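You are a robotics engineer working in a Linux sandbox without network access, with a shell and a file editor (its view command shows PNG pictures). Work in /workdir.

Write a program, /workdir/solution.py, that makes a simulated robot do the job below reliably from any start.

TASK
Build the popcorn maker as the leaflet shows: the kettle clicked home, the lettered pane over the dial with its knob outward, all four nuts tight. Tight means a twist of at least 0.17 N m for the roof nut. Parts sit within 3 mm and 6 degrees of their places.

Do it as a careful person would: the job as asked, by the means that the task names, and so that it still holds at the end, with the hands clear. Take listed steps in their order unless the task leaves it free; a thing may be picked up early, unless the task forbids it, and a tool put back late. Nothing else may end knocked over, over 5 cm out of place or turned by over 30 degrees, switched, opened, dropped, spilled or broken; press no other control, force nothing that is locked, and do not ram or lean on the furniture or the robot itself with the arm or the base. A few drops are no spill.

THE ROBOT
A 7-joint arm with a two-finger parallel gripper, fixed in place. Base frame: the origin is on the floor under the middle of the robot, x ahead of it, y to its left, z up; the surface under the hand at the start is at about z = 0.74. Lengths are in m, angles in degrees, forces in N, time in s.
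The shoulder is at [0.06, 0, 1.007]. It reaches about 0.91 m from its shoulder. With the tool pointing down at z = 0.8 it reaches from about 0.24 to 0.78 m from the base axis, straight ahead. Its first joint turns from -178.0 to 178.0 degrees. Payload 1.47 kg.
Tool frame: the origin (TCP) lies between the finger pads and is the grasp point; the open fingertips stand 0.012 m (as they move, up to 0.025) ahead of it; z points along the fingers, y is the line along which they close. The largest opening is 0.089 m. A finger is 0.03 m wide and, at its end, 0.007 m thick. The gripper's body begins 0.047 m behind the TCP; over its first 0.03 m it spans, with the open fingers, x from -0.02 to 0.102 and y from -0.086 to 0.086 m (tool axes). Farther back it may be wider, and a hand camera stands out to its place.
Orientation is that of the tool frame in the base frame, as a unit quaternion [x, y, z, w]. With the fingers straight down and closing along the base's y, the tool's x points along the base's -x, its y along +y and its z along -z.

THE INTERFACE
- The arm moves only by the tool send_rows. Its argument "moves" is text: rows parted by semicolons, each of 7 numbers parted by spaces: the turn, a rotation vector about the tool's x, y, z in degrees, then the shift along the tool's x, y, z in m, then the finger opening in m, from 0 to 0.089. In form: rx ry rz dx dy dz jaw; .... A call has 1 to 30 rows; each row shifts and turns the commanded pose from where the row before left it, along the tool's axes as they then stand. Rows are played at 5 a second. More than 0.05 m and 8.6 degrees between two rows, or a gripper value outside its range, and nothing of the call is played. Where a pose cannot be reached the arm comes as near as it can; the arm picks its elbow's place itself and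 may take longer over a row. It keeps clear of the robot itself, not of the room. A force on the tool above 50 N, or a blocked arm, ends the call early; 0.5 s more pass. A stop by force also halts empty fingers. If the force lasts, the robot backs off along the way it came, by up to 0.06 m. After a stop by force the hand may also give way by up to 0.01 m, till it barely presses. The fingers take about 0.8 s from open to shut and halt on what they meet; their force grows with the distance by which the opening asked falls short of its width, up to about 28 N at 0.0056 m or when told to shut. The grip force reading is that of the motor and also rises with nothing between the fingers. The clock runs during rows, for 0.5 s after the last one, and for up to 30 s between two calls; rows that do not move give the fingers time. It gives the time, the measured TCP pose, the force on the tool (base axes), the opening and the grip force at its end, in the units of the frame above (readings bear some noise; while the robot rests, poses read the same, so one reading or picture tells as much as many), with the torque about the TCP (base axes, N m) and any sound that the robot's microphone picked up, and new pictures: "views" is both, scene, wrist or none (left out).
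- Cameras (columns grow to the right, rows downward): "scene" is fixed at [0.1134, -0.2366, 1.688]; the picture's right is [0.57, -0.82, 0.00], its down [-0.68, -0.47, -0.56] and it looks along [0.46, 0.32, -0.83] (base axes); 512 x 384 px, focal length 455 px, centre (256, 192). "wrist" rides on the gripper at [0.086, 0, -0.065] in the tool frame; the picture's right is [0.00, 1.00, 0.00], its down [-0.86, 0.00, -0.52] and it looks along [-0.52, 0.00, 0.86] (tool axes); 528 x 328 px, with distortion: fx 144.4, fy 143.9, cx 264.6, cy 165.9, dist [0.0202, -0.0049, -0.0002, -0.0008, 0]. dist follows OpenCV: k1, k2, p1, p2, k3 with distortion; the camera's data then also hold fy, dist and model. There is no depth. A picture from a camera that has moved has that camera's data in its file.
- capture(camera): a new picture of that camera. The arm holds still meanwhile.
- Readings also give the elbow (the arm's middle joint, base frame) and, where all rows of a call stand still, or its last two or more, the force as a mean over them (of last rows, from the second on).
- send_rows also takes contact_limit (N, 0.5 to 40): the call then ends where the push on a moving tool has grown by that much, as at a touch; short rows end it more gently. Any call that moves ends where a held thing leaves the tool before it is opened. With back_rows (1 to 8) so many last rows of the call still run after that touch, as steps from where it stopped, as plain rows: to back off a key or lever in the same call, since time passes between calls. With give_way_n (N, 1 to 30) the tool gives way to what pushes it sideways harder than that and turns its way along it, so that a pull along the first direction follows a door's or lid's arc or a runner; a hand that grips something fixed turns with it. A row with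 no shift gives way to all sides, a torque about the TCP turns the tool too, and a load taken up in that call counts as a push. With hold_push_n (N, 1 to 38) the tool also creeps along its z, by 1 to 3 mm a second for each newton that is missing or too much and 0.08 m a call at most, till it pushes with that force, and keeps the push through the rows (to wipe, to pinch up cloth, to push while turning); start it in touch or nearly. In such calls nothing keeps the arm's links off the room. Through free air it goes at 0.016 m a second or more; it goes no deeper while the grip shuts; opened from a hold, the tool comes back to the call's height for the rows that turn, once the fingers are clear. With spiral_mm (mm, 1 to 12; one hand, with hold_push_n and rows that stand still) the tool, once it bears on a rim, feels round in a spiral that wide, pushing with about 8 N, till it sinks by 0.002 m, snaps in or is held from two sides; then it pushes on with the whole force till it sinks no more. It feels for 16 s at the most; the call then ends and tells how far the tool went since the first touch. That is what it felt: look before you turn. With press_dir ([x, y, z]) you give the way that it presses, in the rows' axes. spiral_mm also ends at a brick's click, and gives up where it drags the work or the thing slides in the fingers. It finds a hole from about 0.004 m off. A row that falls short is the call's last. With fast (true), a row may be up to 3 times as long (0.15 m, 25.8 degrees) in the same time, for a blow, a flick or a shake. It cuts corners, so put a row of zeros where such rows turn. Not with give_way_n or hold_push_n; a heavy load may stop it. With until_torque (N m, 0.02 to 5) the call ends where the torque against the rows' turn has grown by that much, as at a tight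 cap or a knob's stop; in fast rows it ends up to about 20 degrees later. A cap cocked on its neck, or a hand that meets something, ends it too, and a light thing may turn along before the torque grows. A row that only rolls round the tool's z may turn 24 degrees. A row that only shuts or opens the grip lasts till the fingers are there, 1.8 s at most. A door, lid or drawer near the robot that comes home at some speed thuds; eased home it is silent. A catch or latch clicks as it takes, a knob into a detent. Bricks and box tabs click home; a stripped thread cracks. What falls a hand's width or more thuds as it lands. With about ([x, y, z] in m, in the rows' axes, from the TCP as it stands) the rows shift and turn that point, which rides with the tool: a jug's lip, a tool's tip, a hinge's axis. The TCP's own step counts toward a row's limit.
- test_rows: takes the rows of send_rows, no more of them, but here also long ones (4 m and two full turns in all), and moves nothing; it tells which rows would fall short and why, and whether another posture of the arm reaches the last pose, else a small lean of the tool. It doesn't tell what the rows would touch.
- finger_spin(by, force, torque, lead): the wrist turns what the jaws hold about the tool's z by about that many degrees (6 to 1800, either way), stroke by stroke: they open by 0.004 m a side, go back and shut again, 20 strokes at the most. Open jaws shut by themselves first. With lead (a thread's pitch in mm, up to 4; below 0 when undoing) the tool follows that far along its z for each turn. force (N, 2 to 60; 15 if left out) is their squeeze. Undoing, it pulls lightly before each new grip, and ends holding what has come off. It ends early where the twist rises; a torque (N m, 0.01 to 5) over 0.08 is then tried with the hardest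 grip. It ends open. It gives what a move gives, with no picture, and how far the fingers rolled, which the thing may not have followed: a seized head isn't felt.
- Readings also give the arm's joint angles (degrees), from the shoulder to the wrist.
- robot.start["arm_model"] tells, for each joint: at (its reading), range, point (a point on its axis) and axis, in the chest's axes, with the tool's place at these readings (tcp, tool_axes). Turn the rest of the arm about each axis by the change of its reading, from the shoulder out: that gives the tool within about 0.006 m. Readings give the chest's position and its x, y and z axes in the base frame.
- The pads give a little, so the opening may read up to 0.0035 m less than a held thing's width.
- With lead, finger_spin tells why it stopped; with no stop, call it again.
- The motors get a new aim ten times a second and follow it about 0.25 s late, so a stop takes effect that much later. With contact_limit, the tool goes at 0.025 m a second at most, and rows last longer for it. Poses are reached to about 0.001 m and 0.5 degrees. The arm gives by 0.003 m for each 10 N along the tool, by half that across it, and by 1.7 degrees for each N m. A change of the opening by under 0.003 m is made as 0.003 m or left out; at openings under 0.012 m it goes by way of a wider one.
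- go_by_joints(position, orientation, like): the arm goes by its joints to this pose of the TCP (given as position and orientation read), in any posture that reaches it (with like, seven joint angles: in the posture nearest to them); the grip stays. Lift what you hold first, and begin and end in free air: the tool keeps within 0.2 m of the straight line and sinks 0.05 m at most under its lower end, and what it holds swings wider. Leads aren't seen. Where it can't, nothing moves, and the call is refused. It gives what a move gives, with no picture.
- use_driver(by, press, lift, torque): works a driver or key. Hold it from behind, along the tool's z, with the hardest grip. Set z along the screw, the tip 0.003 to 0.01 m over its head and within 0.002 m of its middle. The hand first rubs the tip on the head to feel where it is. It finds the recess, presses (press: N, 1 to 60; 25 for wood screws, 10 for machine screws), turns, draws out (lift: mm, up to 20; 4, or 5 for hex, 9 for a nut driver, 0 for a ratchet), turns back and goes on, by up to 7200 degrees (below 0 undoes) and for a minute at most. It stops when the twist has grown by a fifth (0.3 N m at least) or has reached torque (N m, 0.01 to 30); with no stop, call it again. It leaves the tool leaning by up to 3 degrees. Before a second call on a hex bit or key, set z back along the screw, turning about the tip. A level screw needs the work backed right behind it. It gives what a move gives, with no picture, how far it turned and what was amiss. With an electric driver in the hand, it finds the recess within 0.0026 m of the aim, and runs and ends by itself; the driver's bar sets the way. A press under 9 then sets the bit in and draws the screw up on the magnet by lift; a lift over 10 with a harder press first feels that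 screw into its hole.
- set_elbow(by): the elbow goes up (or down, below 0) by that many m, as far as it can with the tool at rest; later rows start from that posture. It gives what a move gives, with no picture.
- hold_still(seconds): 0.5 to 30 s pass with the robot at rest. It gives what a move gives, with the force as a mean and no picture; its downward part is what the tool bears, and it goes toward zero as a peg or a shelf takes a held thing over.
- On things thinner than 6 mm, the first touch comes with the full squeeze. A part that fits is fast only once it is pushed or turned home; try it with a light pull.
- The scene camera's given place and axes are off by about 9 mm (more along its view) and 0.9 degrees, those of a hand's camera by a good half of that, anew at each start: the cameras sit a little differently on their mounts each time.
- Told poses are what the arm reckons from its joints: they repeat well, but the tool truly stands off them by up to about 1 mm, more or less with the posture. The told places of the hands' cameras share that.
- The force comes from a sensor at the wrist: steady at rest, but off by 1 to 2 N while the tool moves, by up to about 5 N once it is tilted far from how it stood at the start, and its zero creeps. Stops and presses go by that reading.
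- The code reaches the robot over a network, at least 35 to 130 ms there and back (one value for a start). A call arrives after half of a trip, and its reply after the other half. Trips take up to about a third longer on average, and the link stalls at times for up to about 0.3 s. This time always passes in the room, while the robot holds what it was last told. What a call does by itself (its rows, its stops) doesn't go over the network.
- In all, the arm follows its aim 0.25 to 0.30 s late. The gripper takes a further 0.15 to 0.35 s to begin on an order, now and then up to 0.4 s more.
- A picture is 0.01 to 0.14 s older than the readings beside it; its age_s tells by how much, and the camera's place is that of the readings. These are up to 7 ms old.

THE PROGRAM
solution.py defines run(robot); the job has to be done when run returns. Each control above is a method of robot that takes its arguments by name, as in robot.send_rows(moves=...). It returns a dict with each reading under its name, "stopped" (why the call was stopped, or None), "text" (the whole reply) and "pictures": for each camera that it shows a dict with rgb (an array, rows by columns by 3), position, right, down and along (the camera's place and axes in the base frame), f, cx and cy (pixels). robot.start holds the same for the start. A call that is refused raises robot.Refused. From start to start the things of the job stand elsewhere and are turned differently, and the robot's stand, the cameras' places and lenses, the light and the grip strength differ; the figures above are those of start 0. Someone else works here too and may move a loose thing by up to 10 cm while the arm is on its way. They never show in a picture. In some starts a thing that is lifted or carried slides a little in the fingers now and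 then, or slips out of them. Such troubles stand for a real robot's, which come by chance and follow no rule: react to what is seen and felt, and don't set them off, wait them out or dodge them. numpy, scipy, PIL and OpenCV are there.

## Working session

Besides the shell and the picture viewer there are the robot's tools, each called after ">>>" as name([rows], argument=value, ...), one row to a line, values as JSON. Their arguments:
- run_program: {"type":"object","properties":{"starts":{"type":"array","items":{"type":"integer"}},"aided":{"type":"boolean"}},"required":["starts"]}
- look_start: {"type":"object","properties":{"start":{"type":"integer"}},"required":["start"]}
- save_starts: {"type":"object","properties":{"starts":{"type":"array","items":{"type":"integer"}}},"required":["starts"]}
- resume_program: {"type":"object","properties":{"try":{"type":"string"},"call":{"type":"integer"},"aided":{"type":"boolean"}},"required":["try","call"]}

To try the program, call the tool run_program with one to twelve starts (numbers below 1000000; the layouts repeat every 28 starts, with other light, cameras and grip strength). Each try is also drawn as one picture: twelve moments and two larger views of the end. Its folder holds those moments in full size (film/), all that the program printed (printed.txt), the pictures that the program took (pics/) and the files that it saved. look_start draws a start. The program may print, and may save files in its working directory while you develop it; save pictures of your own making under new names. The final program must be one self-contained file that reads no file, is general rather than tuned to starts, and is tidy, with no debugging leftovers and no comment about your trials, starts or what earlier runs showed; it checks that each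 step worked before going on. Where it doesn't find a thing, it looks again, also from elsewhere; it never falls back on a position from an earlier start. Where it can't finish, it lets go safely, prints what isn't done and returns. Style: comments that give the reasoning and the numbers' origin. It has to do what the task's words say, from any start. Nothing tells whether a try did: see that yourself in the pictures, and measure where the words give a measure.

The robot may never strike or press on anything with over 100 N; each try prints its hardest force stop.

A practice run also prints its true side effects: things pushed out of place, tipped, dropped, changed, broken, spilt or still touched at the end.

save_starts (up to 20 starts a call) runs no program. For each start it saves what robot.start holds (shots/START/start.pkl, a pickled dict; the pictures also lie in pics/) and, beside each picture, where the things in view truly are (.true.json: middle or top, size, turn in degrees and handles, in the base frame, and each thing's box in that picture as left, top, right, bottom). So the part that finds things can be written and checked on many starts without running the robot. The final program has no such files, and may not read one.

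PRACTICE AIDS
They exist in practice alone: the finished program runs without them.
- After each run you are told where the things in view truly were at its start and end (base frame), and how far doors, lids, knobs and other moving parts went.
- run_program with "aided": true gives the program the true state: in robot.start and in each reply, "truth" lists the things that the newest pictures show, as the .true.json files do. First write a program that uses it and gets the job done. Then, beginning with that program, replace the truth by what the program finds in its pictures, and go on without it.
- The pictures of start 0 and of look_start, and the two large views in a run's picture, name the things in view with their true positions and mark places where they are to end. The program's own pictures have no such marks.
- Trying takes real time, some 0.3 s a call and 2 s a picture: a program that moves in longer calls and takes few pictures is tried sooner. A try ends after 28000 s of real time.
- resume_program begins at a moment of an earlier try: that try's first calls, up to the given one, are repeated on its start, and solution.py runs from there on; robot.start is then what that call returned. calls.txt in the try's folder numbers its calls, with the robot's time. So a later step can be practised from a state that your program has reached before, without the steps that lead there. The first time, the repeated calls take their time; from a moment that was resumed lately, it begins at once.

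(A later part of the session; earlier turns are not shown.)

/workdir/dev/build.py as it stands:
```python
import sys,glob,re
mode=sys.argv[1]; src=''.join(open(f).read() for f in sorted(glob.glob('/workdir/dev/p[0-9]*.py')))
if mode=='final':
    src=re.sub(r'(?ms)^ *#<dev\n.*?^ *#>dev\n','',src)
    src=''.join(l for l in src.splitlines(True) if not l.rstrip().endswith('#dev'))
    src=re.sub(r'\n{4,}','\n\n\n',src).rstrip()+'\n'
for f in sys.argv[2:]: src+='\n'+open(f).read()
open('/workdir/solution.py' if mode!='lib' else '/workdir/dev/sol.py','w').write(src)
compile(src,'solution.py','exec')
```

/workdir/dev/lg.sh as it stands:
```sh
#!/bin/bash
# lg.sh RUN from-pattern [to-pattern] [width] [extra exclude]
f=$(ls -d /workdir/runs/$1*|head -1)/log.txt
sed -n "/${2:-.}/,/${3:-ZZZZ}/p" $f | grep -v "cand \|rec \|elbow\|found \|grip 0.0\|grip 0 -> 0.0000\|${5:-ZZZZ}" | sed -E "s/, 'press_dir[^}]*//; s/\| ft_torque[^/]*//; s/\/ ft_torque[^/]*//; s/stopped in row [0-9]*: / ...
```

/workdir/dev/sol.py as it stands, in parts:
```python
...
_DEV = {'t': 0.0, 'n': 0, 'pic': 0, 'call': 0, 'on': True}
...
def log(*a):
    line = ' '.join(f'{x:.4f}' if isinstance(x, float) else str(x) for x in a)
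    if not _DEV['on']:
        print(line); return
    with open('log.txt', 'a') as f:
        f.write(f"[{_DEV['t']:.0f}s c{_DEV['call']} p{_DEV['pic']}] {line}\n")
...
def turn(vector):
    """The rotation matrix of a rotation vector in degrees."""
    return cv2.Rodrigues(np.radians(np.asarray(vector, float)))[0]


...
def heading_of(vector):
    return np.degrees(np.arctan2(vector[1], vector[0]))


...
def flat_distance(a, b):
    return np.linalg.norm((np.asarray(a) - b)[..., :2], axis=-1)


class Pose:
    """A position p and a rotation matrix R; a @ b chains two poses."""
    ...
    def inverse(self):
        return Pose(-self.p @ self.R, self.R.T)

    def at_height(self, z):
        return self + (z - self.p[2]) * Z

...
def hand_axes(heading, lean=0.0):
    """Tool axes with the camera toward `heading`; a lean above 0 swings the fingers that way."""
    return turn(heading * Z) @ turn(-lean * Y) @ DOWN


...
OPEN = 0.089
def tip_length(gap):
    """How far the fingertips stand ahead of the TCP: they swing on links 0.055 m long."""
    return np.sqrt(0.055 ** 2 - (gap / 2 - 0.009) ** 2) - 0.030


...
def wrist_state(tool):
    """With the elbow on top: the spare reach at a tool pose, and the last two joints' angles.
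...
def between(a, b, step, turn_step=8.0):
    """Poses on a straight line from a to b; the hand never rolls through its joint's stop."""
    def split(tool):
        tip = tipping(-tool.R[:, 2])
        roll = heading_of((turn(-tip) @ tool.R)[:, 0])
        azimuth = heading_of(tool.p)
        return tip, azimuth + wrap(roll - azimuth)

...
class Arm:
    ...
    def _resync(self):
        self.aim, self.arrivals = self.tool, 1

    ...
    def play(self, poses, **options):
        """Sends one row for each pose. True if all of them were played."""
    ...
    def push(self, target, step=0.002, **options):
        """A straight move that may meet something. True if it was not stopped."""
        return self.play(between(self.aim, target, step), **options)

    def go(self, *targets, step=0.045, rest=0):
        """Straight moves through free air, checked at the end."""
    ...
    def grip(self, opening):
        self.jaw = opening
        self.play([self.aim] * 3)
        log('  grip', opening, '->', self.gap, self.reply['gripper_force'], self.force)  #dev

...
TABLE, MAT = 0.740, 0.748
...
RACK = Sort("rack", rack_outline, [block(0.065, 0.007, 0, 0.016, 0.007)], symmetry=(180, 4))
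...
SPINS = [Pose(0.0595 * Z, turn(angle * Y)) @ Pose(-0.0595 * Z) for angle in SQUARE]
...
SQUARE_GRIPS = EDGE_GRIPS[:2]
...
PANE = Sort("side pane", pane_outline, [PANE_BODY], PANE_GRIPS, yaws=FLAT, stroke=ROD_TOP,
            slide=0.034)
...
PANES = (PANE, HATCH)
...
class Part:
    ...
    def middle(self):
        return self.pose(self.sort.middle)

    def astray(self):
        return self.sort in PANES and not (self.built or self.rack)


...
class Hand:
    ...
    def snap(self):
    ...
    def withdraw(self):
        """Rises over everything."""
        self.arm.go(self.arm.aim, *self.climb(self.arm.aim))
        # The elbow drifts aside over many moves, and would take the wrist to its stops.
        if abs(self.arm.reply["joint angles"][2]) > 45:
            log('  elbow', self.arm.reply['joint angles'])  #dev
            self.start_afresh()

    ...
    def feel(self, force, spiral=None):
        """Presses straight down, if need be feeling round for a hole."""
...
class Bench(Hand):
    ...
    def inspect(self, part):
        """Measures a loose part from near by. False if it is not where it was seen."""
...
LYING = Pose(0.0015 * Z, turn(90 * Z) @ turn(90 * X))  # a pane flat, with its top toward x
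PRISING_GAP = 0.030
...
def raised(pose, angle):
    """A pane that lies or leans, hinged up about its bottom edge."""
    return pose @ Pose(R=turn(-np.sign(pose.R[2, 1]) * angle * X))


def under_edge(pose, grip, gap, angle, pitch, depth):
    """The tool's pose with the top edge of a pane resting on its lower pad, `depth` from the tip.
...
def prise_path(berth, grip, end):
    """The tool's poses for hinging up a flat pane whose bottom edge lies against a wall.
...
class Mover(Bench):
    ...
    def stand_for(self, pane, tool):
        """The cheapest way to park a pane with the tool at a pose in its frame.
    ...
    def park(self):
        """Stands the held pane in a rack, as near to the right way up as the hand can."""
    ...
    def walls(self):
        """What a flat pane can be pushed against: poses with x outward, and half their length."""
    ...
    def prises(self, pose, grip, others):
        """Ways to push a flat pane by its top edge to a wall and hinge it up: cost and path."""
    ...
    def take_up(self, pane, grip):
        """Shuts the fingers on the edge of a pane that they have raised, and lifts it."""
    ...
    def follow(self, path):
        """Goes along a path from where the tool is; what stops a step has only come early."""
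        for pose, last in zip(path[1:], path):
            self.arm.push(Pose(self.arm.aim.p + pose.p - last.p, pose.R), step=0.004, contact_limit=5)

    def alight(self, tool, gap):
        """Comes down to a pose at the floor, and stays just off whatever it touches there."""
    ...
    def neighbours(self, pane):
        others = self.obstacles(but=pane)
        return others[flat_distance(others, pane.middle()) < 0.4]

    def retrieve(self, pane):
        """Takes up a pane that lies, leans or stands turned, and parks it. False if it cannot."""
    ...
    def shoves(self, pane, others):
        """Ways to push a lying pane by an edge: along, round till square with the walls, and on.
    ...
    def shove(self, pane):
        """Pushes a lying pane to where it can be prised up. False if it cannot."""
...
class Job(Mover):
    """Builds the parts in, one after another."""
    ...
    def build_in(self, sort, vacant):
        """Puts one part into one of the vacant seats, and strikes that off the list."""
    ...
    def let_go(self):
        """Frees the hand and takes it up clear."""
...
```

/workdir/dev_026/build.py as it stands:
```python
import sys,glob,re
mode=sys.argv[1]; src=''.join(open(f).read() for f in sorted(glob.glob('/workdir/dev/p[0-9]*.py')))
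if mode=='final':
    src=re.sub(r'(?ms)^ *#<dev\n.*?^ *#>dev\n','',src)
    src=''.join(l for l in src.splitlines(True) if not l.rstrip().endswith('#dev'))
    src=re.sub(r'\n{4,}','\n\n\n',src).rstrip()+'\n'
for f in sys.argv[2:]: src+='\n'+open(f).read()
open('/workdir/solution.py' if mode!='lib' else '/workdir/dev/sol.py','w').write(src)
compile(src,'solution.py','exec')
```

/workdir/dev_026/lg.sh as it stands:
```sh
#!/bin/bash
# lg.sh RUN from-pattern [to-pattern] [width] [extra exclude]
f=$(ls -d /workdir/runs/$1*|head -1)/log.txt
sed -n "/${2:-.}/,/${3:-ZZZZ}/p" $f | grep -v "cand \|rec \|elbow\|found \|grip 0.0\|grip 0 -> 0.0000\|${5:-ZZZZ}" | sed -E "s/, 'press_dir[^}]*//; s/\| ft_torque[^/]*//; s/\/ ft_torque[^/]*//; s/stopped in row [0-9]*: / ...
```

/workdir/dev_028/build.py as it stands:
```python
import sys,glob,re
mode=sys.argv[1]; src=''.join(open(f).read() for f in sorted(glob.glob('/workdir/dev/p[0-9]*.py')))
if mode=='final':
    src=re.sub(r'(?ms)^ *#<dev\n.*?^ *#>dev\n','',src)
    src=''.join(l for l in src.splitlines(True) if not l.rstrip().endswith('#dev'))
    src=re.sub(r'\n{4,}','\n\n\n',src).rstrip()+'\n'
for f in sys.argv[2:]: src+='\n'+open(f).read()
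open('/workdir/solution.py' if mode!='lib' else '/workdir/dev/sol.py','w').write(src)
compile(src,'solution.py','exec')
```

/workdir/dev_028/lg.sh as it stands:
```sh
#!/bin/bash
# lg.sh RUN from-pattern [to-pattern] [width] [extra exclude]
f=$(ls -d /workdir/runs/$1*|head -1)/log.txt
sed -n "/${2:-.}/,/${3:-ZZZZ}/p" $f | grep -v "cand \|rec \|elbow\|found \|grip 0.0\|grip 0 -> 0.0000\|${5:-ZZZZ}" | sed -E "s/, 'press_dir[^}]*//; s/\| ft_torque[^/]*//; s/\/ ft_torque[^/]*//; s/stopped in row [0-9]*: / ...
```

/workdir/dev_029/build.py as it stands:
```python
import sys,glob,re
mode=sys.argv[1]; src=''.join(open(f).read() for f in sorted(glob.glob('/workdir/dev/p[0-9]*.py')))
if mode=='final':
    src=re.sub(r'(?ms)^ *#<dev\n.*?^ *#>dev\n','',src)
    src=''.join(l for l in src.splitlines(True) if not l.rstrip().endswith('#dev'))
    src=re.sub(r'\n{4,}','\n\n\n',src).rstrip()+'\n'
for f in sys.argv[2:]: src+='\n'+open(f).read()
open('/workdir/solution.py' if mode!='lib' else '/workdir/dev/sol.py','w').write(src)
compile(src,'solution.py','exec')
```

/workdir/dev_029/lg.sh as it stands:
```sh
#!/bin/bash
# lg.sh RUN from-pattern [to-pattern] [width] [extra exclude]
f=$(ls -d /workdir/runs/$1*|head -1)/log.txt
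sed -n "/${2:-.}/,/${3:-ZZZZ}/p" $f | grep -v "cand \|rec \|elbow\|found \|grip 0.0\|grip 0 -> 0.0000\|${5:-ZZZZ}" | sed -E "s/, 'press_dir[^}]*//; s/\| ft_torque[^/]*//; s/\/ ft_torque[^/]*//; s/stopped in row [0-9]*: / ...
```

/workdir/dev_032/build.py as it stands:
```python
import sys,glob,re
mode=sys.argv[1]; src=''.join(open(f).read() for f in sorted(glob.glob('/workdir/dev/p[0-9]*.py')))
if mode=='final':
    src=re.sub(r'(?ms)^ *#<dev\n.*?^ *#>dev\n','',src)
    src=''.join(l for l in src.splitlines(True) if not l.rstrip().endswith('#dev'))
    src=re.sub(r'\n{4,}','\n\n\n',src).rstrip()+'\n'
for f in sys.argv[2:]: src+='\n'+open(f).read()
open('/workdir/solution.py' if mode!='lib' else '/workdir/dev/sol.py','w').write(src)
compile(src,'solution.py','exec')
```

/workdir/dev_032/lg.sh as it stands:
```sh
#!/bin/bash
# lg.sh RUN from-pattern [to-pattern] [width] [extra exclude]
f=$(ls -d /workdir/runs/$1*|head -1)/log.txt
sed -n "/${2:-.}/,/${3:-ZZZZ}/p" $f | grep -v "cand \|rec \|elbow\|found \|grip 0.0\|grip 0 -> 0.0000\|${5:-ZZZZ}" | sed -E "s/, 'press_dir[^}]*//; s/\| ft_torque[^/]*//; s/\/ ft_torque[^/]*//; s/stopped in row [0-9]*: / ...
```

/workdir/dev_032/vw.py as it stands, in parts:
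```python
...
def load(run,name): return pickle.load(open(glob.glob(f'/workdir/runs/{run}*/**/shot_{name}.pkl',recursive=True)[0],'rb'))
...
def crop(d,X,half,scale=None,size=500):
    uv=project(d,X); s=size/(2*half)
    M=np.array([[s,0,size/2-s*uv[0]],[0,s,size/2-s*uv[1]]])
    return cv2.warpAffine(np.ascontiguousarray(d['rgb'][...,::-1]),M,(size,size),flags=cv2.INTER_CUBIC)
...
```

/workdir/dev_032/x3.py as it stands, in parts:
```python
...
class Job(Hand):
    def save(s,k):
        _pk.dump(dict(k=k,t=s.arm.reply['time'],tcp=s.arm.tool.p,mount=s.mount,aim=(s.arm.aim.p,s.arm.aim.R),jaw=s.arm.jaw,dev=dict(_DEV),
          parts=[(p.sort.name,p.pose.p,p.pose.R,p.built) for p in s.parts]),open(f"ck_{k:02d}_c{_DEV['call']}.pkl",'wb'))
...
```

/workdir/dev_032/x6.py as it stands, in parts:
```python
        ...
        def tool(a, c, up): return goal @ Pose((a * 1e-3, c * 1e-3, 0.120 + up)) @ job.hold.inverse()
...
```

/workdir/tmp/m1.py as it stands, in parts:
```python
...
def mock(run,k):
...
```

>>> resume_program(try="035_start225", call=394, aided=true)

```text
start 225: the program ran to its end; ended at 746 s after 37 calls; force stops 0; side effects: none; picture: runs/037_start225/film.png
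truly, at the start (base frame, m): popcorn maker base middle [0.66, -0.052, 0.839], turned 95.0 degrees; popcorn catcher middle [0.678, 0.11, 0.76], turned -90.0 degrees; kernel stirrer middle [0.487, -0.239, 0.764], turned 149.0 degrees; kettle lid middle [0.607, -0.269, 0.759], turned -61.0 degrees; corner post middle [0.523, 0.325, 0.81], turned -90.0 degrees; corner post middle [0.523, 0.255, 0.81], turned -90.0 degrees; corner post middle [0.523, 0.185, 0.81], turned -90.0 degrees; corner post middle [0.523, 0.115, 0.81], turned -90.0 degrees; side pane middle [0.726, -0.38, 0.807], turned -90.0 degrees; side pane middle [0.661, -0.38, 0.807], turned -90.0 degrees; side pane middle [0.596, -0.38, 0.807], turned -90.0 degrees; hatch pane middle [0.525, -0.38, 0.807], turned -90.0 degrees; popcorn maker roof middle [0.649, 0.344, 0.767], turned 97.0 degrees; popping kettle middle [0.73, -0.269, 0.772], turned 31.0 degrees; roof nut middle [0.477, 0.385, 0.749], turned -71.0 degrees; roof nut middle [0.414, 0.032, 0.749], turned -113.0 degrees
truly, at the end (base frame, m): popcorn maker base middle [0.62, -0.047, 0.839], turned 96.0 degrees; popcorn catcher middle [0.616, -0.048, 0.81], turned -85.0 degrees; kettle lid middle [0.616, -0.048, 0.88], turned -11.0 degrees; corner post middle [0.545, 0.01, 0.856], turned -84.0 degrees; corner post middle [0.557, -0.119, 0.856], turned -84.0 degrees; corner post middle [0.675, 0.023, 0.856], turned -85.0 degrees; corner post middle [0.687, -0.106, 0.856], turned -84.0 degrees; side pane middle [0.61, 0.017, 0.857], turned 6.0 degrees; side pane middle [0.629, -0.243, 0.758], turned -23.0 degrees; side pane middle [0.593, -0.38, 0.807], turned -90.0 degrees; hatch pane middle [0.522, -0.38, 0.807], turned -90.0 degrees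; popcorn maker roof middle [0.649, 0.344, 0.767], turned 97.0 degrees; popping kettle middle [0.616, -0.048, 0.85], turned 81.0 degrees; roof nut middle [0.477, 0.385, 0.749], turned -71.0 degrees; roof nut middle [0.414, 0.032, 0.749], turned -113.0 degrees; roof nut middle [0.376, 0.087, 0.749], turned 174.0 degrees
```

```bash
cd /workdir; bash dev/lg.sh 037 retrieve ZZZ 200 "settle\|stray side\|go_by" | head -70
```

```text
[746s c431] retrieve inf None
```

```bash
cd /workdir && cat > dev/stage3c.py <<'E'
def force_restore(job, f, call):
    d = _pk.load(open(f, 'rb')); arm = job.arm; t, tool = arm.reply['time'], arm.tool
    arm.reply['time'] = d['t']; arm.tool = Pose(d['tcp'] - d['sag'] * Z, tool.R)
    left = job.restore(None)
    arm.reply['time'] = t; arm.tool = tool + d['sag'] * Z; arm._resync(); arm.jaw = min(OPEN, arm.gap); _DEV['call'] = call
    return left
def run(robot):
    try:
        job = Job(robot); arm = job.arm
        try: left = job.restore(None)
        except Exception: left = force_restore(job, '/workdir/runs/035_start225/ck_09_c394.pkl', 460)
        pane = [p for p in job.parts if p.astray()][0]
        if not arm.reply['time'] > 900: pane.pose = Pose((.6531, -.1822, .7495), turn(-21.1 * Z) @ turn(90 * X))
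        pane.certainty = 1
        for k in range(3):
            try:
                job.inspect(pane)
                if job.retrieve(pane): log('PARKED'); break
                if not job.shove(pane): break
                job.withdraw(); job.checkpoint(left)
            except Failed as e:
                log('MISHAP', e); job.let_go(); break
    except Exception: log(_tb.format_exc()); print(_tb.format_exc()[-200:])
E
python3 dev/build.py dev dev/stage3c.py
```

```text
(no output)
```

>>> resume_program(try="035_start225", call=460, aided=true)

```text
start 225: the program ran to its end; ended at 840 s after 12 calls; force stops 0; side effects: none; picture: runs/038_start225/film.png
truly, at the start (base frame, m): popcorn maker base middle [0.66, -0.052, 0.839], turned 95.0 degrees; popcorn catcher middle [0.678, 0.11, 0.76], turned -90.0 degrees; kernel stirrer middle [0.487, -0.239, 0.764], turned 149.0 degrees; kettle lid middle [0.607, -0.269, 0.759], turned -61.0 degrees; corner post middle [0.523, 0.325, 0.81], turned -90.0 degrees; corner post middle [0.523, 0.255, 0.81], turned -90.0 degrees; corner post middle [0.523, 0.185, 0.81], turned -90.0 degrees; corner post middle [0.523, 0.115, 0.81], turned -90.0 degrees; side pane middle [0.726, -0.38, 0.807], turned -90.0 degrees; side pane middle [0.661, -0.38, 0.807], turned -90.0 degrees; side pane middle [0.596, -0.38, 0.807], turned -90.0 degrees; hatch pane middle [0.525, -0.38, 0.807], turned -90.0 degrees; popcorn maker roof middle [0.649, 0.344, 0.767], turned 97.0 degrees; popping kettle middle [0.73, -0.269, 0.772], turned 31.0 degrees; roof nut middle [0.477, 0.385, 0.749], turned -71.0 degrees; roof nut middle [0.414, 0.032, 0.749], turned -113.0 degrees
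truly, at the end (base frame, m): popcorn maker base middle [0.62, -0.047, 0.839], turned 96.0 degrees; popcorn catcher middle [0.616, -0.048, 0.81], turned -85.0 degrees; kettle lid middle [0.616, -0.048, 0.88], turned -11.0 degrees; corner post middle [0.545, 0.01, 0.856], turned -84.0 degrees; corner post middle [0.557, -0.119, 0.856], turned -84.0 degrees; corner post middle [0.675, 0.023, 0.856], turned -85.0 degrees; corner post middle [0.687, -0.106, 0.856], turned -84.0 degrees; side pane middle [0.61, 0.017, 0.857], turned 6.0 degrees; side pane middle [0.632, -0.238, 0.749], turned -21.0 degrees; side pane middle [0.593, -0.38, 0.807], turned -90.0 degrees; hatch pane middle [0.522, -0.38, 0.807], turned -90.0 degrees; popcorn maker roof middle [0.649, 0.344, 0.767], turned 97.0 degrees; popping kettle middle [0.616, -0.048, 0.85], turned 81.0 degrees; roof nut middle [0.477, 0.385, 0.749], turned -71.0 degrees; roof nut middle [0.414, 0.032, 0.749], turned -113.0 degrees; roof nut middle [0.376, 0.087, 0.749], turned 174.0 degrees
```

```bash
cd /workdir; bash dev/lg.sh 038 spot ZZZ 200 "settle\|stray side\|go_by" | head -70
```

```text
[840s c472] spot side pane (array([ .6316, -.2379, .7484]), <.653 -.1824 .7483 yaw 158.9 tilt 89.9>) .7100
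[840s c472] retrieve inf None
```

```bash
cd /workdir && cat > tmp/m4.py <<'E'
exec(open('/workdir/tmp/m1.py').read().split("if __name__")[0])
s=mock('035_start225',9); pane=[p for p in s.parts if p.astray()][0]
pane.pose=Pose((.653,-.1824,.7483),turn(-21.1*Z)@turn(89.9*X)); others=s.neighbours(pane)
print([(p.sort.name,p.pose) for p in s.parts if p.sort in (RACK,*PANES)], s.pegs[-1])
grips = [grip for grip in SQUARE_GRIPS if s.stand_for(pane, grip.tool)[0] < np.inf]; print(len(grips))
W=sorted(s.shoves(pane,others),key=by_cost); print(len(W),sum(w[0]<np.inf for w in W))
for cost,gap,path,there in W[:14]:
    print(round(cost,1),gap,path[0].p,there(PANE.middle),round(there.yaw),[round(w[0],1) for spin in SPINS for g in grips for w in s.prises(there@spin,g,others)])
E
python3 dev/build.py lib; python3 tmp/m4.py | cut -c1-600
```

```text
[('rack', <0.6625 -0.3798 0.7480 yaw 89.8 tilt 0.0>), ('rack', <0.5957 -0.3810 0.7480 yaw 89.8 tilt 0.0>), ('rack', <0.5330 -0.3840 0.7480 yaw 90.1 tilt 0.0>), ('rack', <0.7287 -0.3802 0.7480 yaw 89.8 tilt 0.0>), ('side pane', <0.6530 -0.1824 0.7483 yaw -21.1 tilt 89.9>), ('side pane', <0.5957 -0.3794 0.7480 yaw 90.2 tilt 1.2>), ('side pane', <0.5330 -0.3840 0.7480 yaw 90.1 tilt 0.0>), ('side pane', <0.6096 0.0168 0.7980 yaw -174.5 tilt 0.0>)] [ 0.5287 -0.2268  0.757 ]
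2
80 17
-0.5 0.07 [ 0.7085 -0.2676  0.7673] [ 0.5974 -0.2344  0.7495] 5 [inf, inf, inf, inf, inf, inf, inf, inf]
-0.5 0.07 [ 0.7085 -0.2676  0.7673] [ 0.6036 -0.2336  0.7495] 0 [inf, inf, inf, inf, inf, inf, inf, inf]
-0.1 0.07 [ 0.7018 -0.265   0.7713] [ 0.6036 -0.2336  0.7495] 0 [inf, inf, inf, inf, inf, inf, inf, inf]
-0.1 0.07 [ 0.7018 -0.265   0.7713] [ 0.5974 -0.2344  0.7495] 5 [inf, inf, inf, inf, inf, inf, inf, inf]
1.7 0.03 [ 0.5633 -0.2116  0.7771] [ 0.6924 -0.2451  0.7495] 5 [inf, inf, inf, inf]
1.7 0.03 [ 0.5633 -0.2116  0.7771] [ 0.6805 -0.2461  0.7495] 0 [inf, inf, inf, inf]
2.0 0.03 [ 0.5546 -0.2082  0.7735] [ 0.6924 -0.2451  0.7495] 5 [inf, inf, inf, inf]
2.0 0.03 [ 0.5546 -0.2082  0.7735] [ 0.6805 -0.2461  0.7495] 0 [inf, inf, inf, inf]
2.5 0.03 [ 0.5546 -0.2082  0.7735] [ 0.7173 -0.2427  0.7495] 5 [inf, inf, inf, inf]
2.5 0.03 [ 0.5546 -0.2082  0.7735] [ 0.7055 -0.2462  0.7495] 0 [inf, inf, inf, inf]
3.1 0.03 [ 0.5546 -0.2082  0.7735] [ 0.7471 -0.2399  0.7495] 5 []
3.1 0.03 [ 0.5546 -0.2082  0.7735] [ 0.7355 -0.2463  0.7495] 0 []
3.2 0.03 [ 0.5633 -0.2116  0.7771] [ 0.7055 -0.2462  0.7495] 0 [inf, inf, inf, inf]
3.3 0.07 [ 0.5613 -0.2108  0.7713] [ 0.6596 -0.2422  0.7495] 0 [inf, inf, inf, inf, inf, inf, inf, inf]
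```

```bash
cd /workdir && python3 - <<'E'
s=open('/workdir/dev/stage3c.py').read()
s=s.replace("        for k in range(3):","""        if len(left[0][1]) > 1:
            _seek = job.seek; job.seek = lambda sort, passed: _seek(sort, [pane]); job.build_in(*left[0]); job.seek = _seek; job.withdraw(); job.checkpoint(left)
        for k in range(3):""")
open('/workdir/dev/stage3c.py','w').write(s)
E
python3 dev/build.py dev dev/stage3c.py
```

```text
(no output)
```

>>> resume_program(try="035_start225", call=460, aided=true)

```text
start 225: the program ran to its end; ended at 1066 s after 105 calls; force stops 0; side effects: none; picture: runs/039_start225/film.png
truly, at the start (base frame, m): popcorn maker base middle [0.66, -0.052, 0.839], turned 95.0 degrees; popcorn catcher middle [0.678, 0.11, 0.76], turned -90.0 degrees; kernel stirrer middle [0.487, -0.239, 0.764], turned 149.0 degrees; kettle lid middle [0.607, -0.269, 0.759], turned -61.0 degrees; corner post middle [0.523, 0.325, 0.81], turned -90.0 degrees; corner post middle [0.523, 0.255, 0.81], turned -90.0 degrees; corner post middle [0.523, 0.185, 0.81], turned -90.0 degrees; corner post middle [0.523, 0.115, 0.81], turned -90.0 degrees; side pane middle [0.726, -0.38, 0.807], turned -90.0 degrees; side pane middle [0.661, -0.38, 0.807], turned -90.0 degrees; side pane middle [0.596, -0.38, 0.807], turned -90.0 degrees; hatch pane middle [0.525, -0.38, 0.807], turned -90.0 degrees; popcorn maker roof middle [0.649, 0.344, 0.767], turned 97.0 degrees; popping kettle middle [0.73, -0.269, 0.772], turned 31.0 degrees; roof nut middle [0.477, 0.385, 0.749], turned -71.0 degrees; roof nut middle [0.414, 0.032, 0.749], turned -113.0 degrees
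truly, at the end (base frame, m): popcorn maker base middle [0.62, -0.047, 0.839], turned 96.0 degrees; popcorn catcher middle [0.616, -0.048, 0.81], turned -85.0 degrees; kettle lid middle [0.616, -0.048, 0.88], turned -11.0 degrees; corner post middle [0.545, 0.01, 0.856], turned -84.0 degrees; corner post middle [0.557, -0.119, 0.856], turned -84.0 degrees; corner post middle [0.675, 0.023, 0.856], turned -85.0 degrees; corner post middle [0.687, -0.106, 0.856], turned -84.0 degrees; side pane middle [0.61, 0.017, 0.857], turned 6.0 degrees; side pane middle [0.61, -0.224, 0.749], turned 1.0 degrees; side pane middle [0.623, -0.113, 0.857], turned 6.0 degrees; hatch pane middle [0.522, -0.38, 0.807], turned -90.0 degrees; popcorn maker roof middle [0.649, 0.344, 0.767], turned 97.0 degrees; popping kettle middle [0.616, -0.048, 0.85], turned 81.0 degrees; roof nut middle [0.477, 0.385, 0.749], turned -71.0 degrees; roof nut middle [0.414, 0.032, 0.749], turned -113.0 degrees; roof nut middle [0.376, 0.087, 0.749], turned 174.0 degrees
```

```bash
cd /workdir; bash dev/lg.sh 039 === ZZZ 200 "settle\|stray side\|go_by" | head -70
```

```text
[892s c503] === done 10 side pane
[915s c515] spot side pane (array([ .6316, -.2377, .7485]), <.653 -.1822 .7482 yaw -21.1 tilt 89.7>) .7200
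[915s c515] retrieve inf None
[915s c515] shove -0.5 0.07 <.7086 -.2674 .7673 yaw -21.1 tilt 180.0> <.6782 -.2336 .7673 yaw -0.1 tilt 180.0> [ .6037 -.2334 .7495]
[937s c517] alight -.6000
[944s c520] === done 10 side pane
[968s c531] spot side pane (array([ .6008, -.2321, .7495]), <.606 -.1728 .7495 yaw 174.9 tilt 90.0>) .7100
[968s c531] retrieve inf None
[968s c531] shove -1.3 0.07 <.5186 -.2248 .7673 yaw -5.1 tilt 180.0> <.5368 -.2322 .7673 yaw -0.1 tilt 180.0> [ .6113 -.2324 .7495]
[992s c533] rows 14 cl2 off [ 0.4 -0.2 1.6] <.519 -.225 .7669 yaw -5.0 tilt 179.9> F [ 0.5 -1.1 0.3] | CONTACT
[993s c534] alight .5000
[998s c537] === done 10 side pane
[1020s c548] spot side pane (array([ .6107, -.2319, .7491]), <.6103 -.2914 .749 yaw 179.6 tilt 90.0>) .7000
[1020s c548] retrieve 8.52 ('prise', <.6103 -.2958 .749 yaw -0.4 tilt 90.0>, array([0. , 0. , .119]))
[1044s c550] rows 14 cl2 off [ 0.8 -0.2 2.3] <.6168 -.2878 .7755 yaw 5.4 tilt 172.0> F [-0.1 -1.1 0.9] | CONTACT
[1044s c551] alight 1.3000
[1047s c552] rows 21 cl5 off [ 4.9 -42.3 1.1] <.6152 -.269 .7775 yaw 5.3 tilt 172.1> F [ 0.6 -0.6 1.9] | CONTACT
[1047s c553] backed [ 3.8 -30.3 1.3]
[1052s c554] rows 24 push5 off [-2.2 22.2 -1.4] <.6121 -.2372 .8246 yaw 5.3 tilt 171.7> F [ 0.1 -1. 0.1] 
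[1061s c562] MISHAP the fingers missed the side pane
```

```bash
cd /workdir && cat > tmp/mt.py <<'E'
import glob,sys
from PIL import Image
f=sorted(glob.glob(f'/workdir/runs/{sys.argv[1]}*/pics/*.png'),key=lambda s:int(s.split('/')[-1].split('_')[0]))
idx=[int(a) for a in sys.argv[3:]]; crop=sys.argv[2]=='c'
ims=[Image.open(f[i]).convert('RGB') for i in idx]
if crop: ims=[im.crop((176,140,352,280)).resize((440,350),Image.LANCZOS) for im in ims]
w,h=ims[0].size; n=3 if crop else 2
m=Image.new('RGB',(w*min(n,len(ims)),h*((len(ims)+n-1)//n)))
for i,im in enumerate(ims): m.paste(im,(w*(i%n),h*(i//n)))
m.save('/workdir/tmp/m.png')
E
python3 tmp/mt.py 039 c -3 -2 -1
```

```text
(no output)
```

View /workdir/tmp/m.png

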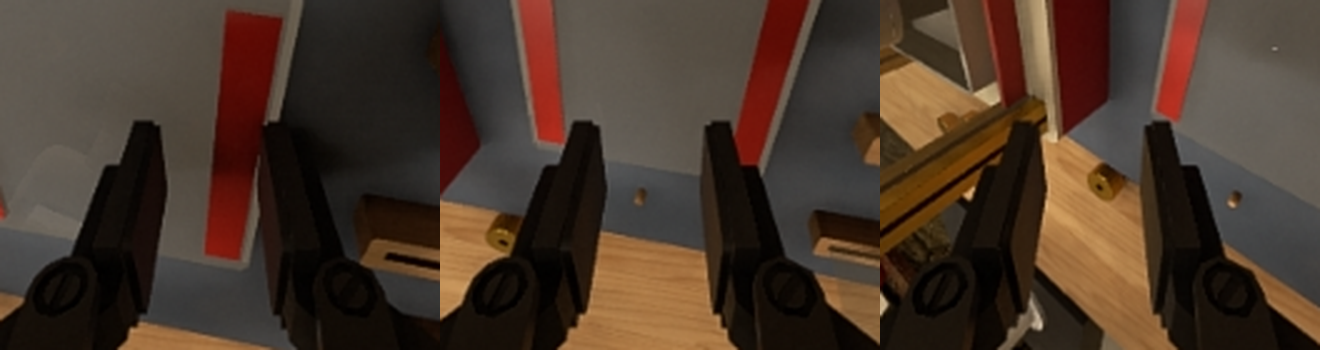

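```bash
cd /workdir && ls runs/039*/ck*; cat > dev/stage3d.py <<'E'
def tell(job, tag):
    _DEV['tag'] = tag; v = job.snap()
    t = min((t for t in v.truth if t['name'] == 'side pane'), key=lambda t: flat_distance(np.array(t['centre']), job.arm.tool.p))
    log('TELL', tag, t['centre'], t.get('tilt'), t.get('yaw'), job.arm.tool, job.arm.force)
def run(robot):
    try:
        job = Job(robot); arm = job.arm; left = job.restore(None)
        pane = [p for p in job.parts if p.astray()][0]
        wall = min((w for w, _ in job.walls()[:4]), key=lambda w: w.p[1]); inward = -wall.R[:, 0]
        axes = hand_axes(heading_of(inward))
        foot = np.array([0.6107, -0.2319 - 0.0595 - 0.008, MAT + 0.0008])
        tool = Pose(foot - axes @ (tip_length(0.07) * Z + 0.015 * X), axes)
        job.alight(tool, 0.07)
        arm.push(arm.aim + 0.07 * inward, step=0.003, contact_limit=5); tell(job, 'shoved')
        log('wall gap', wall.inverse()(arm.tool(0.015 * X))[0])
        mid = arm.tool(0.015 * X) + 0.0595 * inward
        arm.go(arm.aim + -0.003 * inward); job.withdraw()
        pane.pose = (wall @ Pose((wall.inverse()(mid)[0] - 0.0595, wall.inverse()(mid)[1], 0)) @ LYING)
        job.checkpoint(left)
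        grip = min(SQUARE_GRIPS, key=lambda g: abs(wrist_state(prise_path(pane.pose, g, 52)[0])[2]))
        path = prise_path(pane.pose, grip, 52)
        job.alight(path[0] + -0.005 * inward + -0.001 * Z, PRISING_GAP)
        arm.go(arm.aim + -0.0005 * Z)
        arm.push(arm.aim + 0.012 * inward, step=0.001, contact_limit=5); tell(job, 'backed')
        log('  backed', np.round((arm.aim.p - path[0].p) * 1e3, 1))
        path = [pose + (arm.aim.p - path[0].p) for pose in path]
        for k in range(6):
            arm.play(between(arm.aim, Pose(arm.aim.p + path[k + 1].p - path[k].p, path[k + 1].R), 0.0015), hold_push_n=5, press_dir=(inward @ arm.aim.R).tolist()); tell(job, 'prised')
        for k in range(6, 11): job.follow(path[k:k + 2]); tell(job, 'follow')
        job.take_up(pane, grip); tell(job, 'up'); job.park()
    except Exception: log(_tb.format_exc()); print(_tb.format_exc()[-200:])
E
python3 dev/build.py dev dev/stage3d.py
```

```text
runs/039_start225/ck_10_c503.pkl
runs/039_start225/ck_10_c520.pkl
runs/039_start225/ck_10_c537.pkl
```

>>> resume_program(try="039_start225", call=537, aided=true)

```text
start 225: the program ran to its end; ended at 1048 s after 36 calls; force stops 0; side effects: none; picture: runs/040_start225/film.png
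truly, at the start (base frame, m): popcorn maker base middle [0.66, -0.052, 0.839], turned 95.0 degrees; popcorn catcher middle [0.678, 0.11, 0.76], turned -90.0 degrees; kernel stirrer middle [0.487, -0.239, 0.764], turned 149.0 degrees; kettle lid middle [0.607, -0.269, 0.759], turned -61.0 degrees; corner post middle [0.523, 0.325, 0.81], turned -90.0 degrees; corner post middle [0.523, 0.255, 0.81], turned -90.0 degrees; corner post middle [0.523, 0.185, 0.81], turned -90.0 degrees; corner post middle [0.523, 0.115, 0.81], turned -90.0 degrees; side pane middle [0.726, -0.38, 0.807], turned -90.0 degrees; side pane middle [0.661, -0.38, 0.807], turned -90.0 degrees; side pane middle [0.596, -0.38, 0.807], turned -90.0 degrees; hatch pane middle [0.525, -0.38, 0.807], turned -90.0 degrees; popcorn maker roof middle [0.649, 0.344, 0.767], turned 97.0 degrees; popping kettle middle [0.73, -0.269, 0.772], turned 31.0 degrees; roof nut middle [0.477, 0.385, 0.749], turned -71.0 degrees; roof nut middle [0.414, 0.032, 0.749], turned -113.0 degrees
truly, at the end (base frame, m): popcorn maker base middle [0.62, -0.047, 0.839], turned 96.0 degrees; popcorn catcher middle [0.616, -0.048, 0.81], turned -85.0 degrees; kettle lid middle [0.616, -0.048, 0.88], turned -11.0 degrees; corner post middle [0.545, 0.01, 0.856], turned -84.0 degrees; corner post middle [0.558, -0.119, 0.856], turned -81.0 degrees; corner post middle [0.675, 0.023, 0.856], turned -85.0 degrees; corner post middle [0.687, -0.106, 0.856], turned -88.0 degrees; side pane middle [0.61, 0.017, 0.857], turned 6.0 degrees; side pane middle [0.611, -0.232, 0.749], turned 0.0 degrees; side pane middle [0.622, -0.112, 0.857], turned 6.0 degrees; hatch pane middle [0.522, -0.38, 0.807], turned -90.0 degrees;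 popcorn maker roof middle [0.649, 0.344, 0.767], turned 97.0 degrees; popping kettle middle [0.616, -0.048, 0.85], turned 81.0 degrees; roof nut middle [0.477, 0.385, 0.749], turned -71.0 degrees; roof nut middle [0.414, 0.032, 0.749], turned -113.0 degrees; roof nut middle [0.376, 0.087, 0.749], turned 174.0 degrees
'); job.park()
    ~~~~~~~~~~~^^^^^^^^^^^^
  File "solution.py", line 2133, in take_up
    raise Failed(f"the fingers missed the {pane.sort.name}")
<run_path>.Failed: the fingers missed the side pane
```

```bash
cd /workdir; bash dev/lg.sh 040 . ZZZ 160 "settle\|stray side\|go_by" | head -70
```

```text
[998s c0] sag .0600
[1006s c539] rows 14 cl2 off [-0. 0.1 8.2] <.6121 -.3142 .7735 yaw 95.5 tilt 180.0> F [ 0.2 -1. 0.4] | CONTACT
[1007s c540] alight 7.3000
[1012s c542] TELL shoved [.611, -.232, .749] 90 .0000 <.6058 -.2452 .7748 yaw 95.5 tilt 180.0> [ 0.2 -1.2 0.1]
[1012s c542] wall gap .0985
[1015s c544] === done 10 side pane
[1023s c546] rows 14 cl2 off [ 0.8 -0.3 5.3] <.6046 -.2241 .7785 yaw 5.3 tilt 172.0> F [ 0.1 -0.6 1.1] | CONTACT
[1024s c547] alight 4.2000
[1028s c550] TELL backed [.611, -.232, .749] 90 .0000 <.6028 -.2122 .7787 yaw 5.4 tilt 172.0> [ 0.8 -1.3 0.8]
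[1028s c550] backed [-0.2 6.5 2.5]
[1030s c551] rows 6 push5 off [-0.8 6.4 0.3] <.6022 -.2058 .7872 yaw 5.3 tilt 172.0> F [ 0.5 -1.3 0.3] 
[1030s c552] TELL prised [.611, -.232, .749] 90 .0000 <.6022 -.2058 .7872 yaw 5.3 tilt 172.0> [ 0.5 -1.3 0.3]
[1031s c553] rows 6 push5 off [-0.8 6. 0.3] <.6013 -.199 .7958 yaw 5.3 tilt 172.2> F [ 0.5 -1.1 0.4] 
[1031s c554] TELL prised [.611, -.232, .749] 90 .0000 <.6013 -.199 .7958 yaw 5.3 tilt 172.2> [ 0.5 -1.1 0.4]
[1033s c555] rows 6 push5 off [-0.3 6. 0.6] <.6009 -.1917 .8046 yaw 5.3 tilt 172.0> F [ 0.4 -1.4 0.4] 
[1033s c556] TELL prised [.611, -.232, .749] 90 .0000 <.6009 -.1917 .8046 yaw 5.3 tilt 172.0> [ 0.4 -1.4 0.4]
[1035s c557] rows 6 push5 off [-0.3 5.9 0. ] <.6004 -.1839 .8127 yaw 5.7 tilt 172.0> F [ 0.2 -1.3 0.2] 
[1035s c558] TELL prised [.611, -.232, .749] 90 .0000 <.6004 -.1839 .8127 yaw 5.7 tilt 172.0> [ 0.2 -1.3 0.2]
[1037s c559] rows 6 push5 off [-0.5 5.7 -0.7] <.5997 -.1757 .8199 yaw 5.3 tilt 171.7> F [ 0.4 -0.9 0.4] 
[1037s c560] TELL prised [.611, -.232, .749] 90 .0000 <.5997 -.1757 .8199 yaw 5.3 tilt 171.7> [ 0.4 -0.9 0.4]
[1039s c561] rows 6 push5 off [-0.7 -0.9 -0.8] <.5987 -.1736 .8268 yaw 5.2 tilt 171.9> F [ 0.7 -5.1 -1.4] 
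[1039s c562] TELL prised [.611, -.232, .749] 90 .0000 <.5987 -.1736 .8268 yaw 5.2 tilt 171.9> [ 0.7 -5.1 -1.4]
[1040s c564] TELL follow [.622, -.111, .877] 1 6.0000 <.5983 -.1685 .8382 yaw 5.4 tilt 166.4> [ 0.5 -2.8 -0.5]
[1042s c566] TELL follow [.622, -.112, .857] 0 6.0000 <.5981 -.1635 .8478 yaw 5.5 tilt 160.3> [-0.1 -1.3 0.7]
[1043s c568] TELL follow [.622, -.112, .857] 0 6.0000 <.5974 -.156 .8589 yaw 5.5 tilt 151.5> [ 0. -1.2 0.9]
[1045s c570] TELL follow [.622, -.111, .859] 0 6.0000 <.596 -.1447 .8666 yaw 5.6 tilt 142.5> [ 0.8 -4.4 0.5]
[1046s c571] rows 3 cl5 off [ 0.9 -3.1 6.7] <.5964 -.1433 .8645 yaw 5.4 tilt 142.4> F [ 0.7 -4. 0.5] | CONTACT
[1046s c572] TELL follow [.622, -.111, .859] 1 6.0000 <.5964 -.1433 .8645 yaw 5.4 tilt 142.4> [ 0.7 -4. 0.5]
[1048s c573] Traceback (most recent call last):
 File "solution.py", line 2647, in run
 job.take_up(pane, grip); tell(job, 'up'); job.park()
 ~~~~~~~~~~~^^^^^^^^^^^^
 File "solution.py", line 2133, in take_up
 raise Failed(f"the fingers missed the {pane.sort.name}")
<run_path>.Failed: the fingers missed the side pane
```

```bash
cd /workdir && python3 - <<'E'
s=open('/workdir/dev/stage3d.py').read()
i=s.index("        axes = hand_axes(heading_of(inward))"); j=s.index("        log('  backed'")
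s=s[:i]+'''        pane.pose = Pose((.6103, -.2914, .7495), turn(179.6 * Z) @ turn(90 * X)) @ SPINS[2]
        others = job.neighbours(pane)
        (cost, path), grip = min(((w, g) for g in SQUARE_GRIPS for w in job.prises(pane.pose, g, others)), key=lambda c: c[0][0])
        job.alight(path[0] + -0.001 * Z, PRISING_GAP); path = path[1:]
        job.feel(2); tell(job, 'down')
        while (path[0].p - arm.tool.p) @ inward > 0.002:
            arm.play(between(arm.aim, arm.aim + min(0.012, (path[0].p - arm.tool.p) @ inward) * inward, 0.003), hold_push_n=2, press_dir=(-arm.aim.R[2]).tolist()); tell(job, 'push')
        arm.push(arm.aim + 0.012 * inward, step=0.001, contact_limit=5); tell(job, 'backed')
'''+s[j:]
s=s.replace("        for k in range(6, 11)","        if arm.force @ inward > -2.5: return\n        for k in range(6, 11)").replace("tolist()); tell(job, 'prised')","tolist()); tell(job, 'prised')\n            if arm.force @ inward > -2.5: return")
open('/workdir/dev/stage3d.py','w').write(s)
E
python3 dev/build.py dev dev/stage3d.py
```

```text
(no output)
```

>>> resume_program(try="039_start225", call=537, aided=true)

```text
start 225: the program ran to its end; ended at 1018 s after 17 calls; force stops 0; side effects: none; picture: runs/041_start225/film.png
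truly, at the start (base frame, m): popcorn maker base middle [0.66, -0.052, 0.839], turned 95.0 degrees; popcorn catcher middle [0.678, 0.11, 0.76], turned -90.0 degrees; kernel stirrer middle [0.487, -0.239, 0.764], turned 149.0 degrees; kettle lid middle [0.607, -0.269, 0.759], turned -61.0 degrees; corner post middle [0.523, 0.325, 0.81], turned -90.0 degrees; corner post middle [0.523, 0.255, 0.81], turned -90.0 degrees; corner post middle [0.523, 0.185, 0.81], turned -90.0 degrees; corner post middle [0.523, 0.115, 0.81], turned -90.0 degrees; side pane middle [0.726, -0.38, 0.807], turned -90.0 degrees; side pane middle [0.661, -0.38, 0.807], turned -90.0 degrees; side pane middle [0.596, -0.38, 0.807], turned -90.0 degrees; hatch pane middle [0.525, -0.38, 0.807], turned -90.0 degrees; popcorn maker roof middle [0.649, 0.344, 0.767], turned 97.0 degrees; popping kettle middle [0.73, -0.269, 0.772], turned 31.0 degrees; roof nut middle [0.477, 0.385, 0.749], turned -71.0 degrees; roof nut middle [0.414, 0.032, 0.749], turned -113.0 degrees
truly, at the end (base frame, m): popcorn maker base middle [0.62, -0.047, 0.839], turned 96.0 degrees; popcorn catcher middle [0.616, -0.048, 0.81], turned -85.0 degrees; kettle lid middle [0.616, -0.048, 0.88], turned -11.0 degrees; corner post middle [0.545, 0.01, 0.856], turned -84.0 degrees; corner post middle [0.557, -0.119, 0.856], turned -84.0 degrees; corner post middle [0.675, 0.023, 0.856], turned -85.0 degrees; corner post middle [0.687, -0.106, 0.856], turned -84.0 degrees; side pane middle [0.61, 0.017, 0.857], turned 6.0 degrees; side pane middle [0.604, -0.2, 0.749], turned 5.0 degrees; side pane middle [0.623, -0.113, 0.857], turned 6.0 degrees; hatch pane middle [0.522, -0.38, 0.807], turned -90.0 degrees; popcorn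 maker roof middle [0.649, 0.344, 0.767], turned 97.0 degrees; popping kettle middle [0.616, -0.048, 0.85], turned 81.0 degrees; roof nut middle [0.477, 0.385, 0.749], turned -71.0 degrees; roof nut middle [0.414, 0.032, 0.749], turned -113.0 degrees; roof nut middle [0.376, 0.087, 0.749], turned 174.0 degrees
```

```bash
cd /workdir; bash dev/lg.sh 041 . ZZZ 160 "settle\|stray side\|go_by\|rows.*push" | head -70
```

```text
[998s c0] sag .0600
[1005s c539] rows 14 cl2 off [ 0.4 -0.2 2.2] <.6164 -.2879 .7754 yaw 5.4 tilt 171.8> F [ 0. -0.6 1.2] | CONTACT
[1006s c540] alight 1.0000
[1007s c542] TELL down [.611, -.232, .749] 90 .0000 <.6162 -.2886 .7754 yaw 5.4 tilt 171.8> [-0.3 -0.7 2.8]
[1008s c544] TELL push [0.61, -.227, .749] 90 1.0000 <.6151 -.2757 .7755 yaw 5.4 tilt 172.0> [ 0.1 -2. 1.1]
[1010s c546] TELL push [.608, -.219, .749] 90 3.0000 <.6144 -.2653 .7765 yaw 5.3 tilt 172.3> [ 0.5 -3.4 3.3]
[1012s c548] TELL push [.605, -.209, .749] 90 5.0000 <.6132 -.2533 .7773 yaw 5.3 tilt 172.3> [ 0.5 -3.5 3.3]
[1013s c550] TELL push [.604, -0.2, .749] 90 5.0000 <.6118 -.2405 .7781 yaw 5.4 tilt 172.1> [-0.3 -2.4 2.2]
[1016s c552] TELL backed [.604, -0.2, .749] 90 5.0000 <.6103 -.228 .7784 yaw 5.4 tilt 172.1> [ 0.2 -1.5 0.7]
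[1016s c552] backed [-0.7 10.1 1.9]
[1018s c554] TELL prised [.604, -0.2, .749] 90 5.0000 <.6098 -.2221 .7864 yaw 5.4 tilt 172.1> [ 0. -1.4 0.2]
```

```bash
cd /workdir && for d in runs/031_start*; do python3 - $d <<'E'
import sys,re
L=[l for l in open(sys.argv[1]+'/log.txt') if 'TRUTH' in l or 'DROP' in l]
seen=set(); out=[]
for l in L:
    if 'DROP' in l: drop=re.search(r'DROP (\w+) pane (\d+) (\d+) <(\S+) (\S+) (\S+)',l).groups(); continue
    for m in re.finditer(r"'name': '(\w+) pane'.*?'centre': \[([^\]]*)\].*?'tilt': (\d+)",l):
        c=tuple(round(float(x),2) for x in m[2].split(','))
        if (abs(c[1]+.38)>.05 or int(m[3])>8 or c[2]<.8) and c not in seen: seen.add(c); out.append(f"n{drop[1]} {m[1][0]}[{m[2]}] t{m[3]}")
print(sys.argv[1][-3:],' | '.join(out))
E
done; grep -h "slipped" runs/02[5-9]*/log.txt runs/032*/log.txt | wc -l; for f in runs/02[5-9]*/log.txt runs/032*/log.txt; do grep -B14 "MISHAP a part slipped" $f | grep -o "plan [a-z ]* <\|held [a-z]*\|gripped.*" | tail -1; done | sort | uniq -c
```

```text
112 n11 s[0.558, -0.054, 0.765] t105 | n11 s[0.661, -0.23, 0.807] t2 | n11 s[0.596, -0.23, 0.807] t2 | n11 h[0.525, -0.23, 0.807] t3 | n12 s[0.558, -0.054, 0.764] t105 | n12 s[0.677, -0.024, 0.799] t91 | n12 h[0.524, -0.23, 0.807] t3 | n0 h[0.522, -0.238, 0.815] t11
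114 n11 s[0.672, -0.14, 0.8] t88 | n5 s[0.627, -0.367, 0.765] t90
116 n12 s[0.731, -0.28, 0.807] t2 | n12 s[0.657, -0.08, 0.78] t62 | n12 s[0.601, -0.28, 0.807] t2 | n12 h[0.525, -0.28, 0.807] t3 | n0 h[0.524, -0.28, 0.807] t3 | n4 s[0.662, -0.245, 0.765] t90 | n4 s[0.594, -0.281, 0.807] t5
117 n10 s[0.582, -0.05, 0.804] t90 | n10 s[0.642, -0.278, 0.807] t2 | n10 s[0.577, -0.279, 0.807] t2 | n10 h[0.505, -0.279, 0.807] t3 | n14 s[0.644, 0.143, 0.793] t110 | n5 h[0.555, -0.205, 0.804] t26
118 n4 s[0.603, -0.34, 0.806] t12
119 n7 s[0.658, -0.106, 0.806] t12 | n7 s[0.658, -0.18, 0.807] t5 | n7 s[0.596, -0.18, 0.807] t2 | n7 h[0.525, -0.18, 0.807] t3 | n2 s[0.684, -0.079, 0.8] t40 | n2 s[0.629, -0.061, 0.794] t90 | n2 h[0.524, -0.18, 0.807] t3
124 n14 s[0.654, -0.098, 0.755] t86 | n14 s[0.663, -0.262, 0.807] t2 | n14 s[0.598, -0.263, 0.807] t2 | n14 h[0.527, -0.263, 0.807] t3 | n8 s[0.655, -0.098, 0.755] t85 | n8 s[0.686, -0.086, 0.777] t91 | n10 s[0.687, -0.081, 0.775] t92 | n10 h[0.543, -0.088, 0.756] t92
125 n7 s[0.777, -0.243, 0.757] t99 | n7 s[0.661, -0.28, 0.807] t2 | n7 s[0.596, -0.28, 0.807] t2 | n7 h[0.525, -0.28, 0.807] t3 | n4 s[0.604, -0.263, 0.806] t13 | n4 s[0.593, -0.28, 0.807] t5
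17
     12 held thing
```

```bash
cd /workdir && python3 - <<'E'
s=open('/workdir/dev/stage3d.py').read()
i=s.index("        others = job.neighbours(pane)"); j=s.index("    except Exception")
s=s[:i]+'''        along = wall.inverse()(pane.middle())[1]
        berth = wall @ Pose(along * Y) @ LYING
        grip = min(SQUARE_GRIPS, key=lambda g: abs(wrist_state(under_edge(berth, g, 0.03, 0, 90, 0))[2]))
        def on_edge(angle, pitch):
            side = np.sign(berth.R[2, 1])
            edge = raised(berth, angle)(grip.spot - 0.001 * side * Y)
            tip = tip_length(0.03) * Z + 0.022 * side * grip.tool.R[1, 1] * Y
            axes = raised(berth, pitch).R @ grip.tool.R
            return Pose(edge - axes @ tip, axes)
        angles = np.linspace(0, 72, 10)
        path = [on_edge(a, min(90, 90 - 45 * (a - 8) / 64)) for a in angles]
        # start with shut fingers, for lack of room
        start = path[0] + -(wall.inverse()(pane.middle())[0] - 0.0595 + 0.006 - 0.015) * inward
        job.alight(start, 0)
        arm.push(arm.aim + 0.03 * inward, step=0.003, contact_limit=5); tell(job, 'push')
        arm.go(arm.aim + -0.015 * inward); arm.grip(0.03); arm.go(arm.aim.at_height(path[0].p[2] + 0.002)); arm.push(arm.aim + -0.005 * Z, contact_limit=2); arm.go(arm.aim + 0.0005 * Z)
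        arm.push(path[0].at_height(arm.aim.p[2]) + 0.012 * inward, step=0.002, contact_limit=5); tell(job, 'backed')
        log('  backed', np.round((arm.aim.p - path[0].p) * 1e3, 1))
        for k in range(9):
            along = -raised(berth, angles[k] + 4).R[:, 2]
            arm.play(between(arm.aim, Pose(arm.aim.p + path[k + 1].p - path[k].p, path[k + 1].R), 0.002), hold_push_n=5, press_dir=(along @ arm.aim.R).tolist()); tell(job, 'prised')
            if arm.force @ along > -2: return
        for k in range(4):
            arm.go(arm.aim + -0.0015 * along); tell(job, 'ease')
        off = arm.aim.p - path[-1].p + 0.005 * along
        for stage in ((52, 48, 0.008), (52, 56, 0.014), (52, 56, 0.022)):
            arm.push(under_edge(berth, grip, 0.03, *stage) + off, step=0.003, contact_limit=4); tell(job, 'in')
        job.take_up(pane, grip); tell(job, 'up'); job.park()
'''+s[j:]
open('/workdir/dev/stage3d.py','w').write(s)
E
python3 dev/build.py dev dev/stage3d.py
```

```text
(no output)
```

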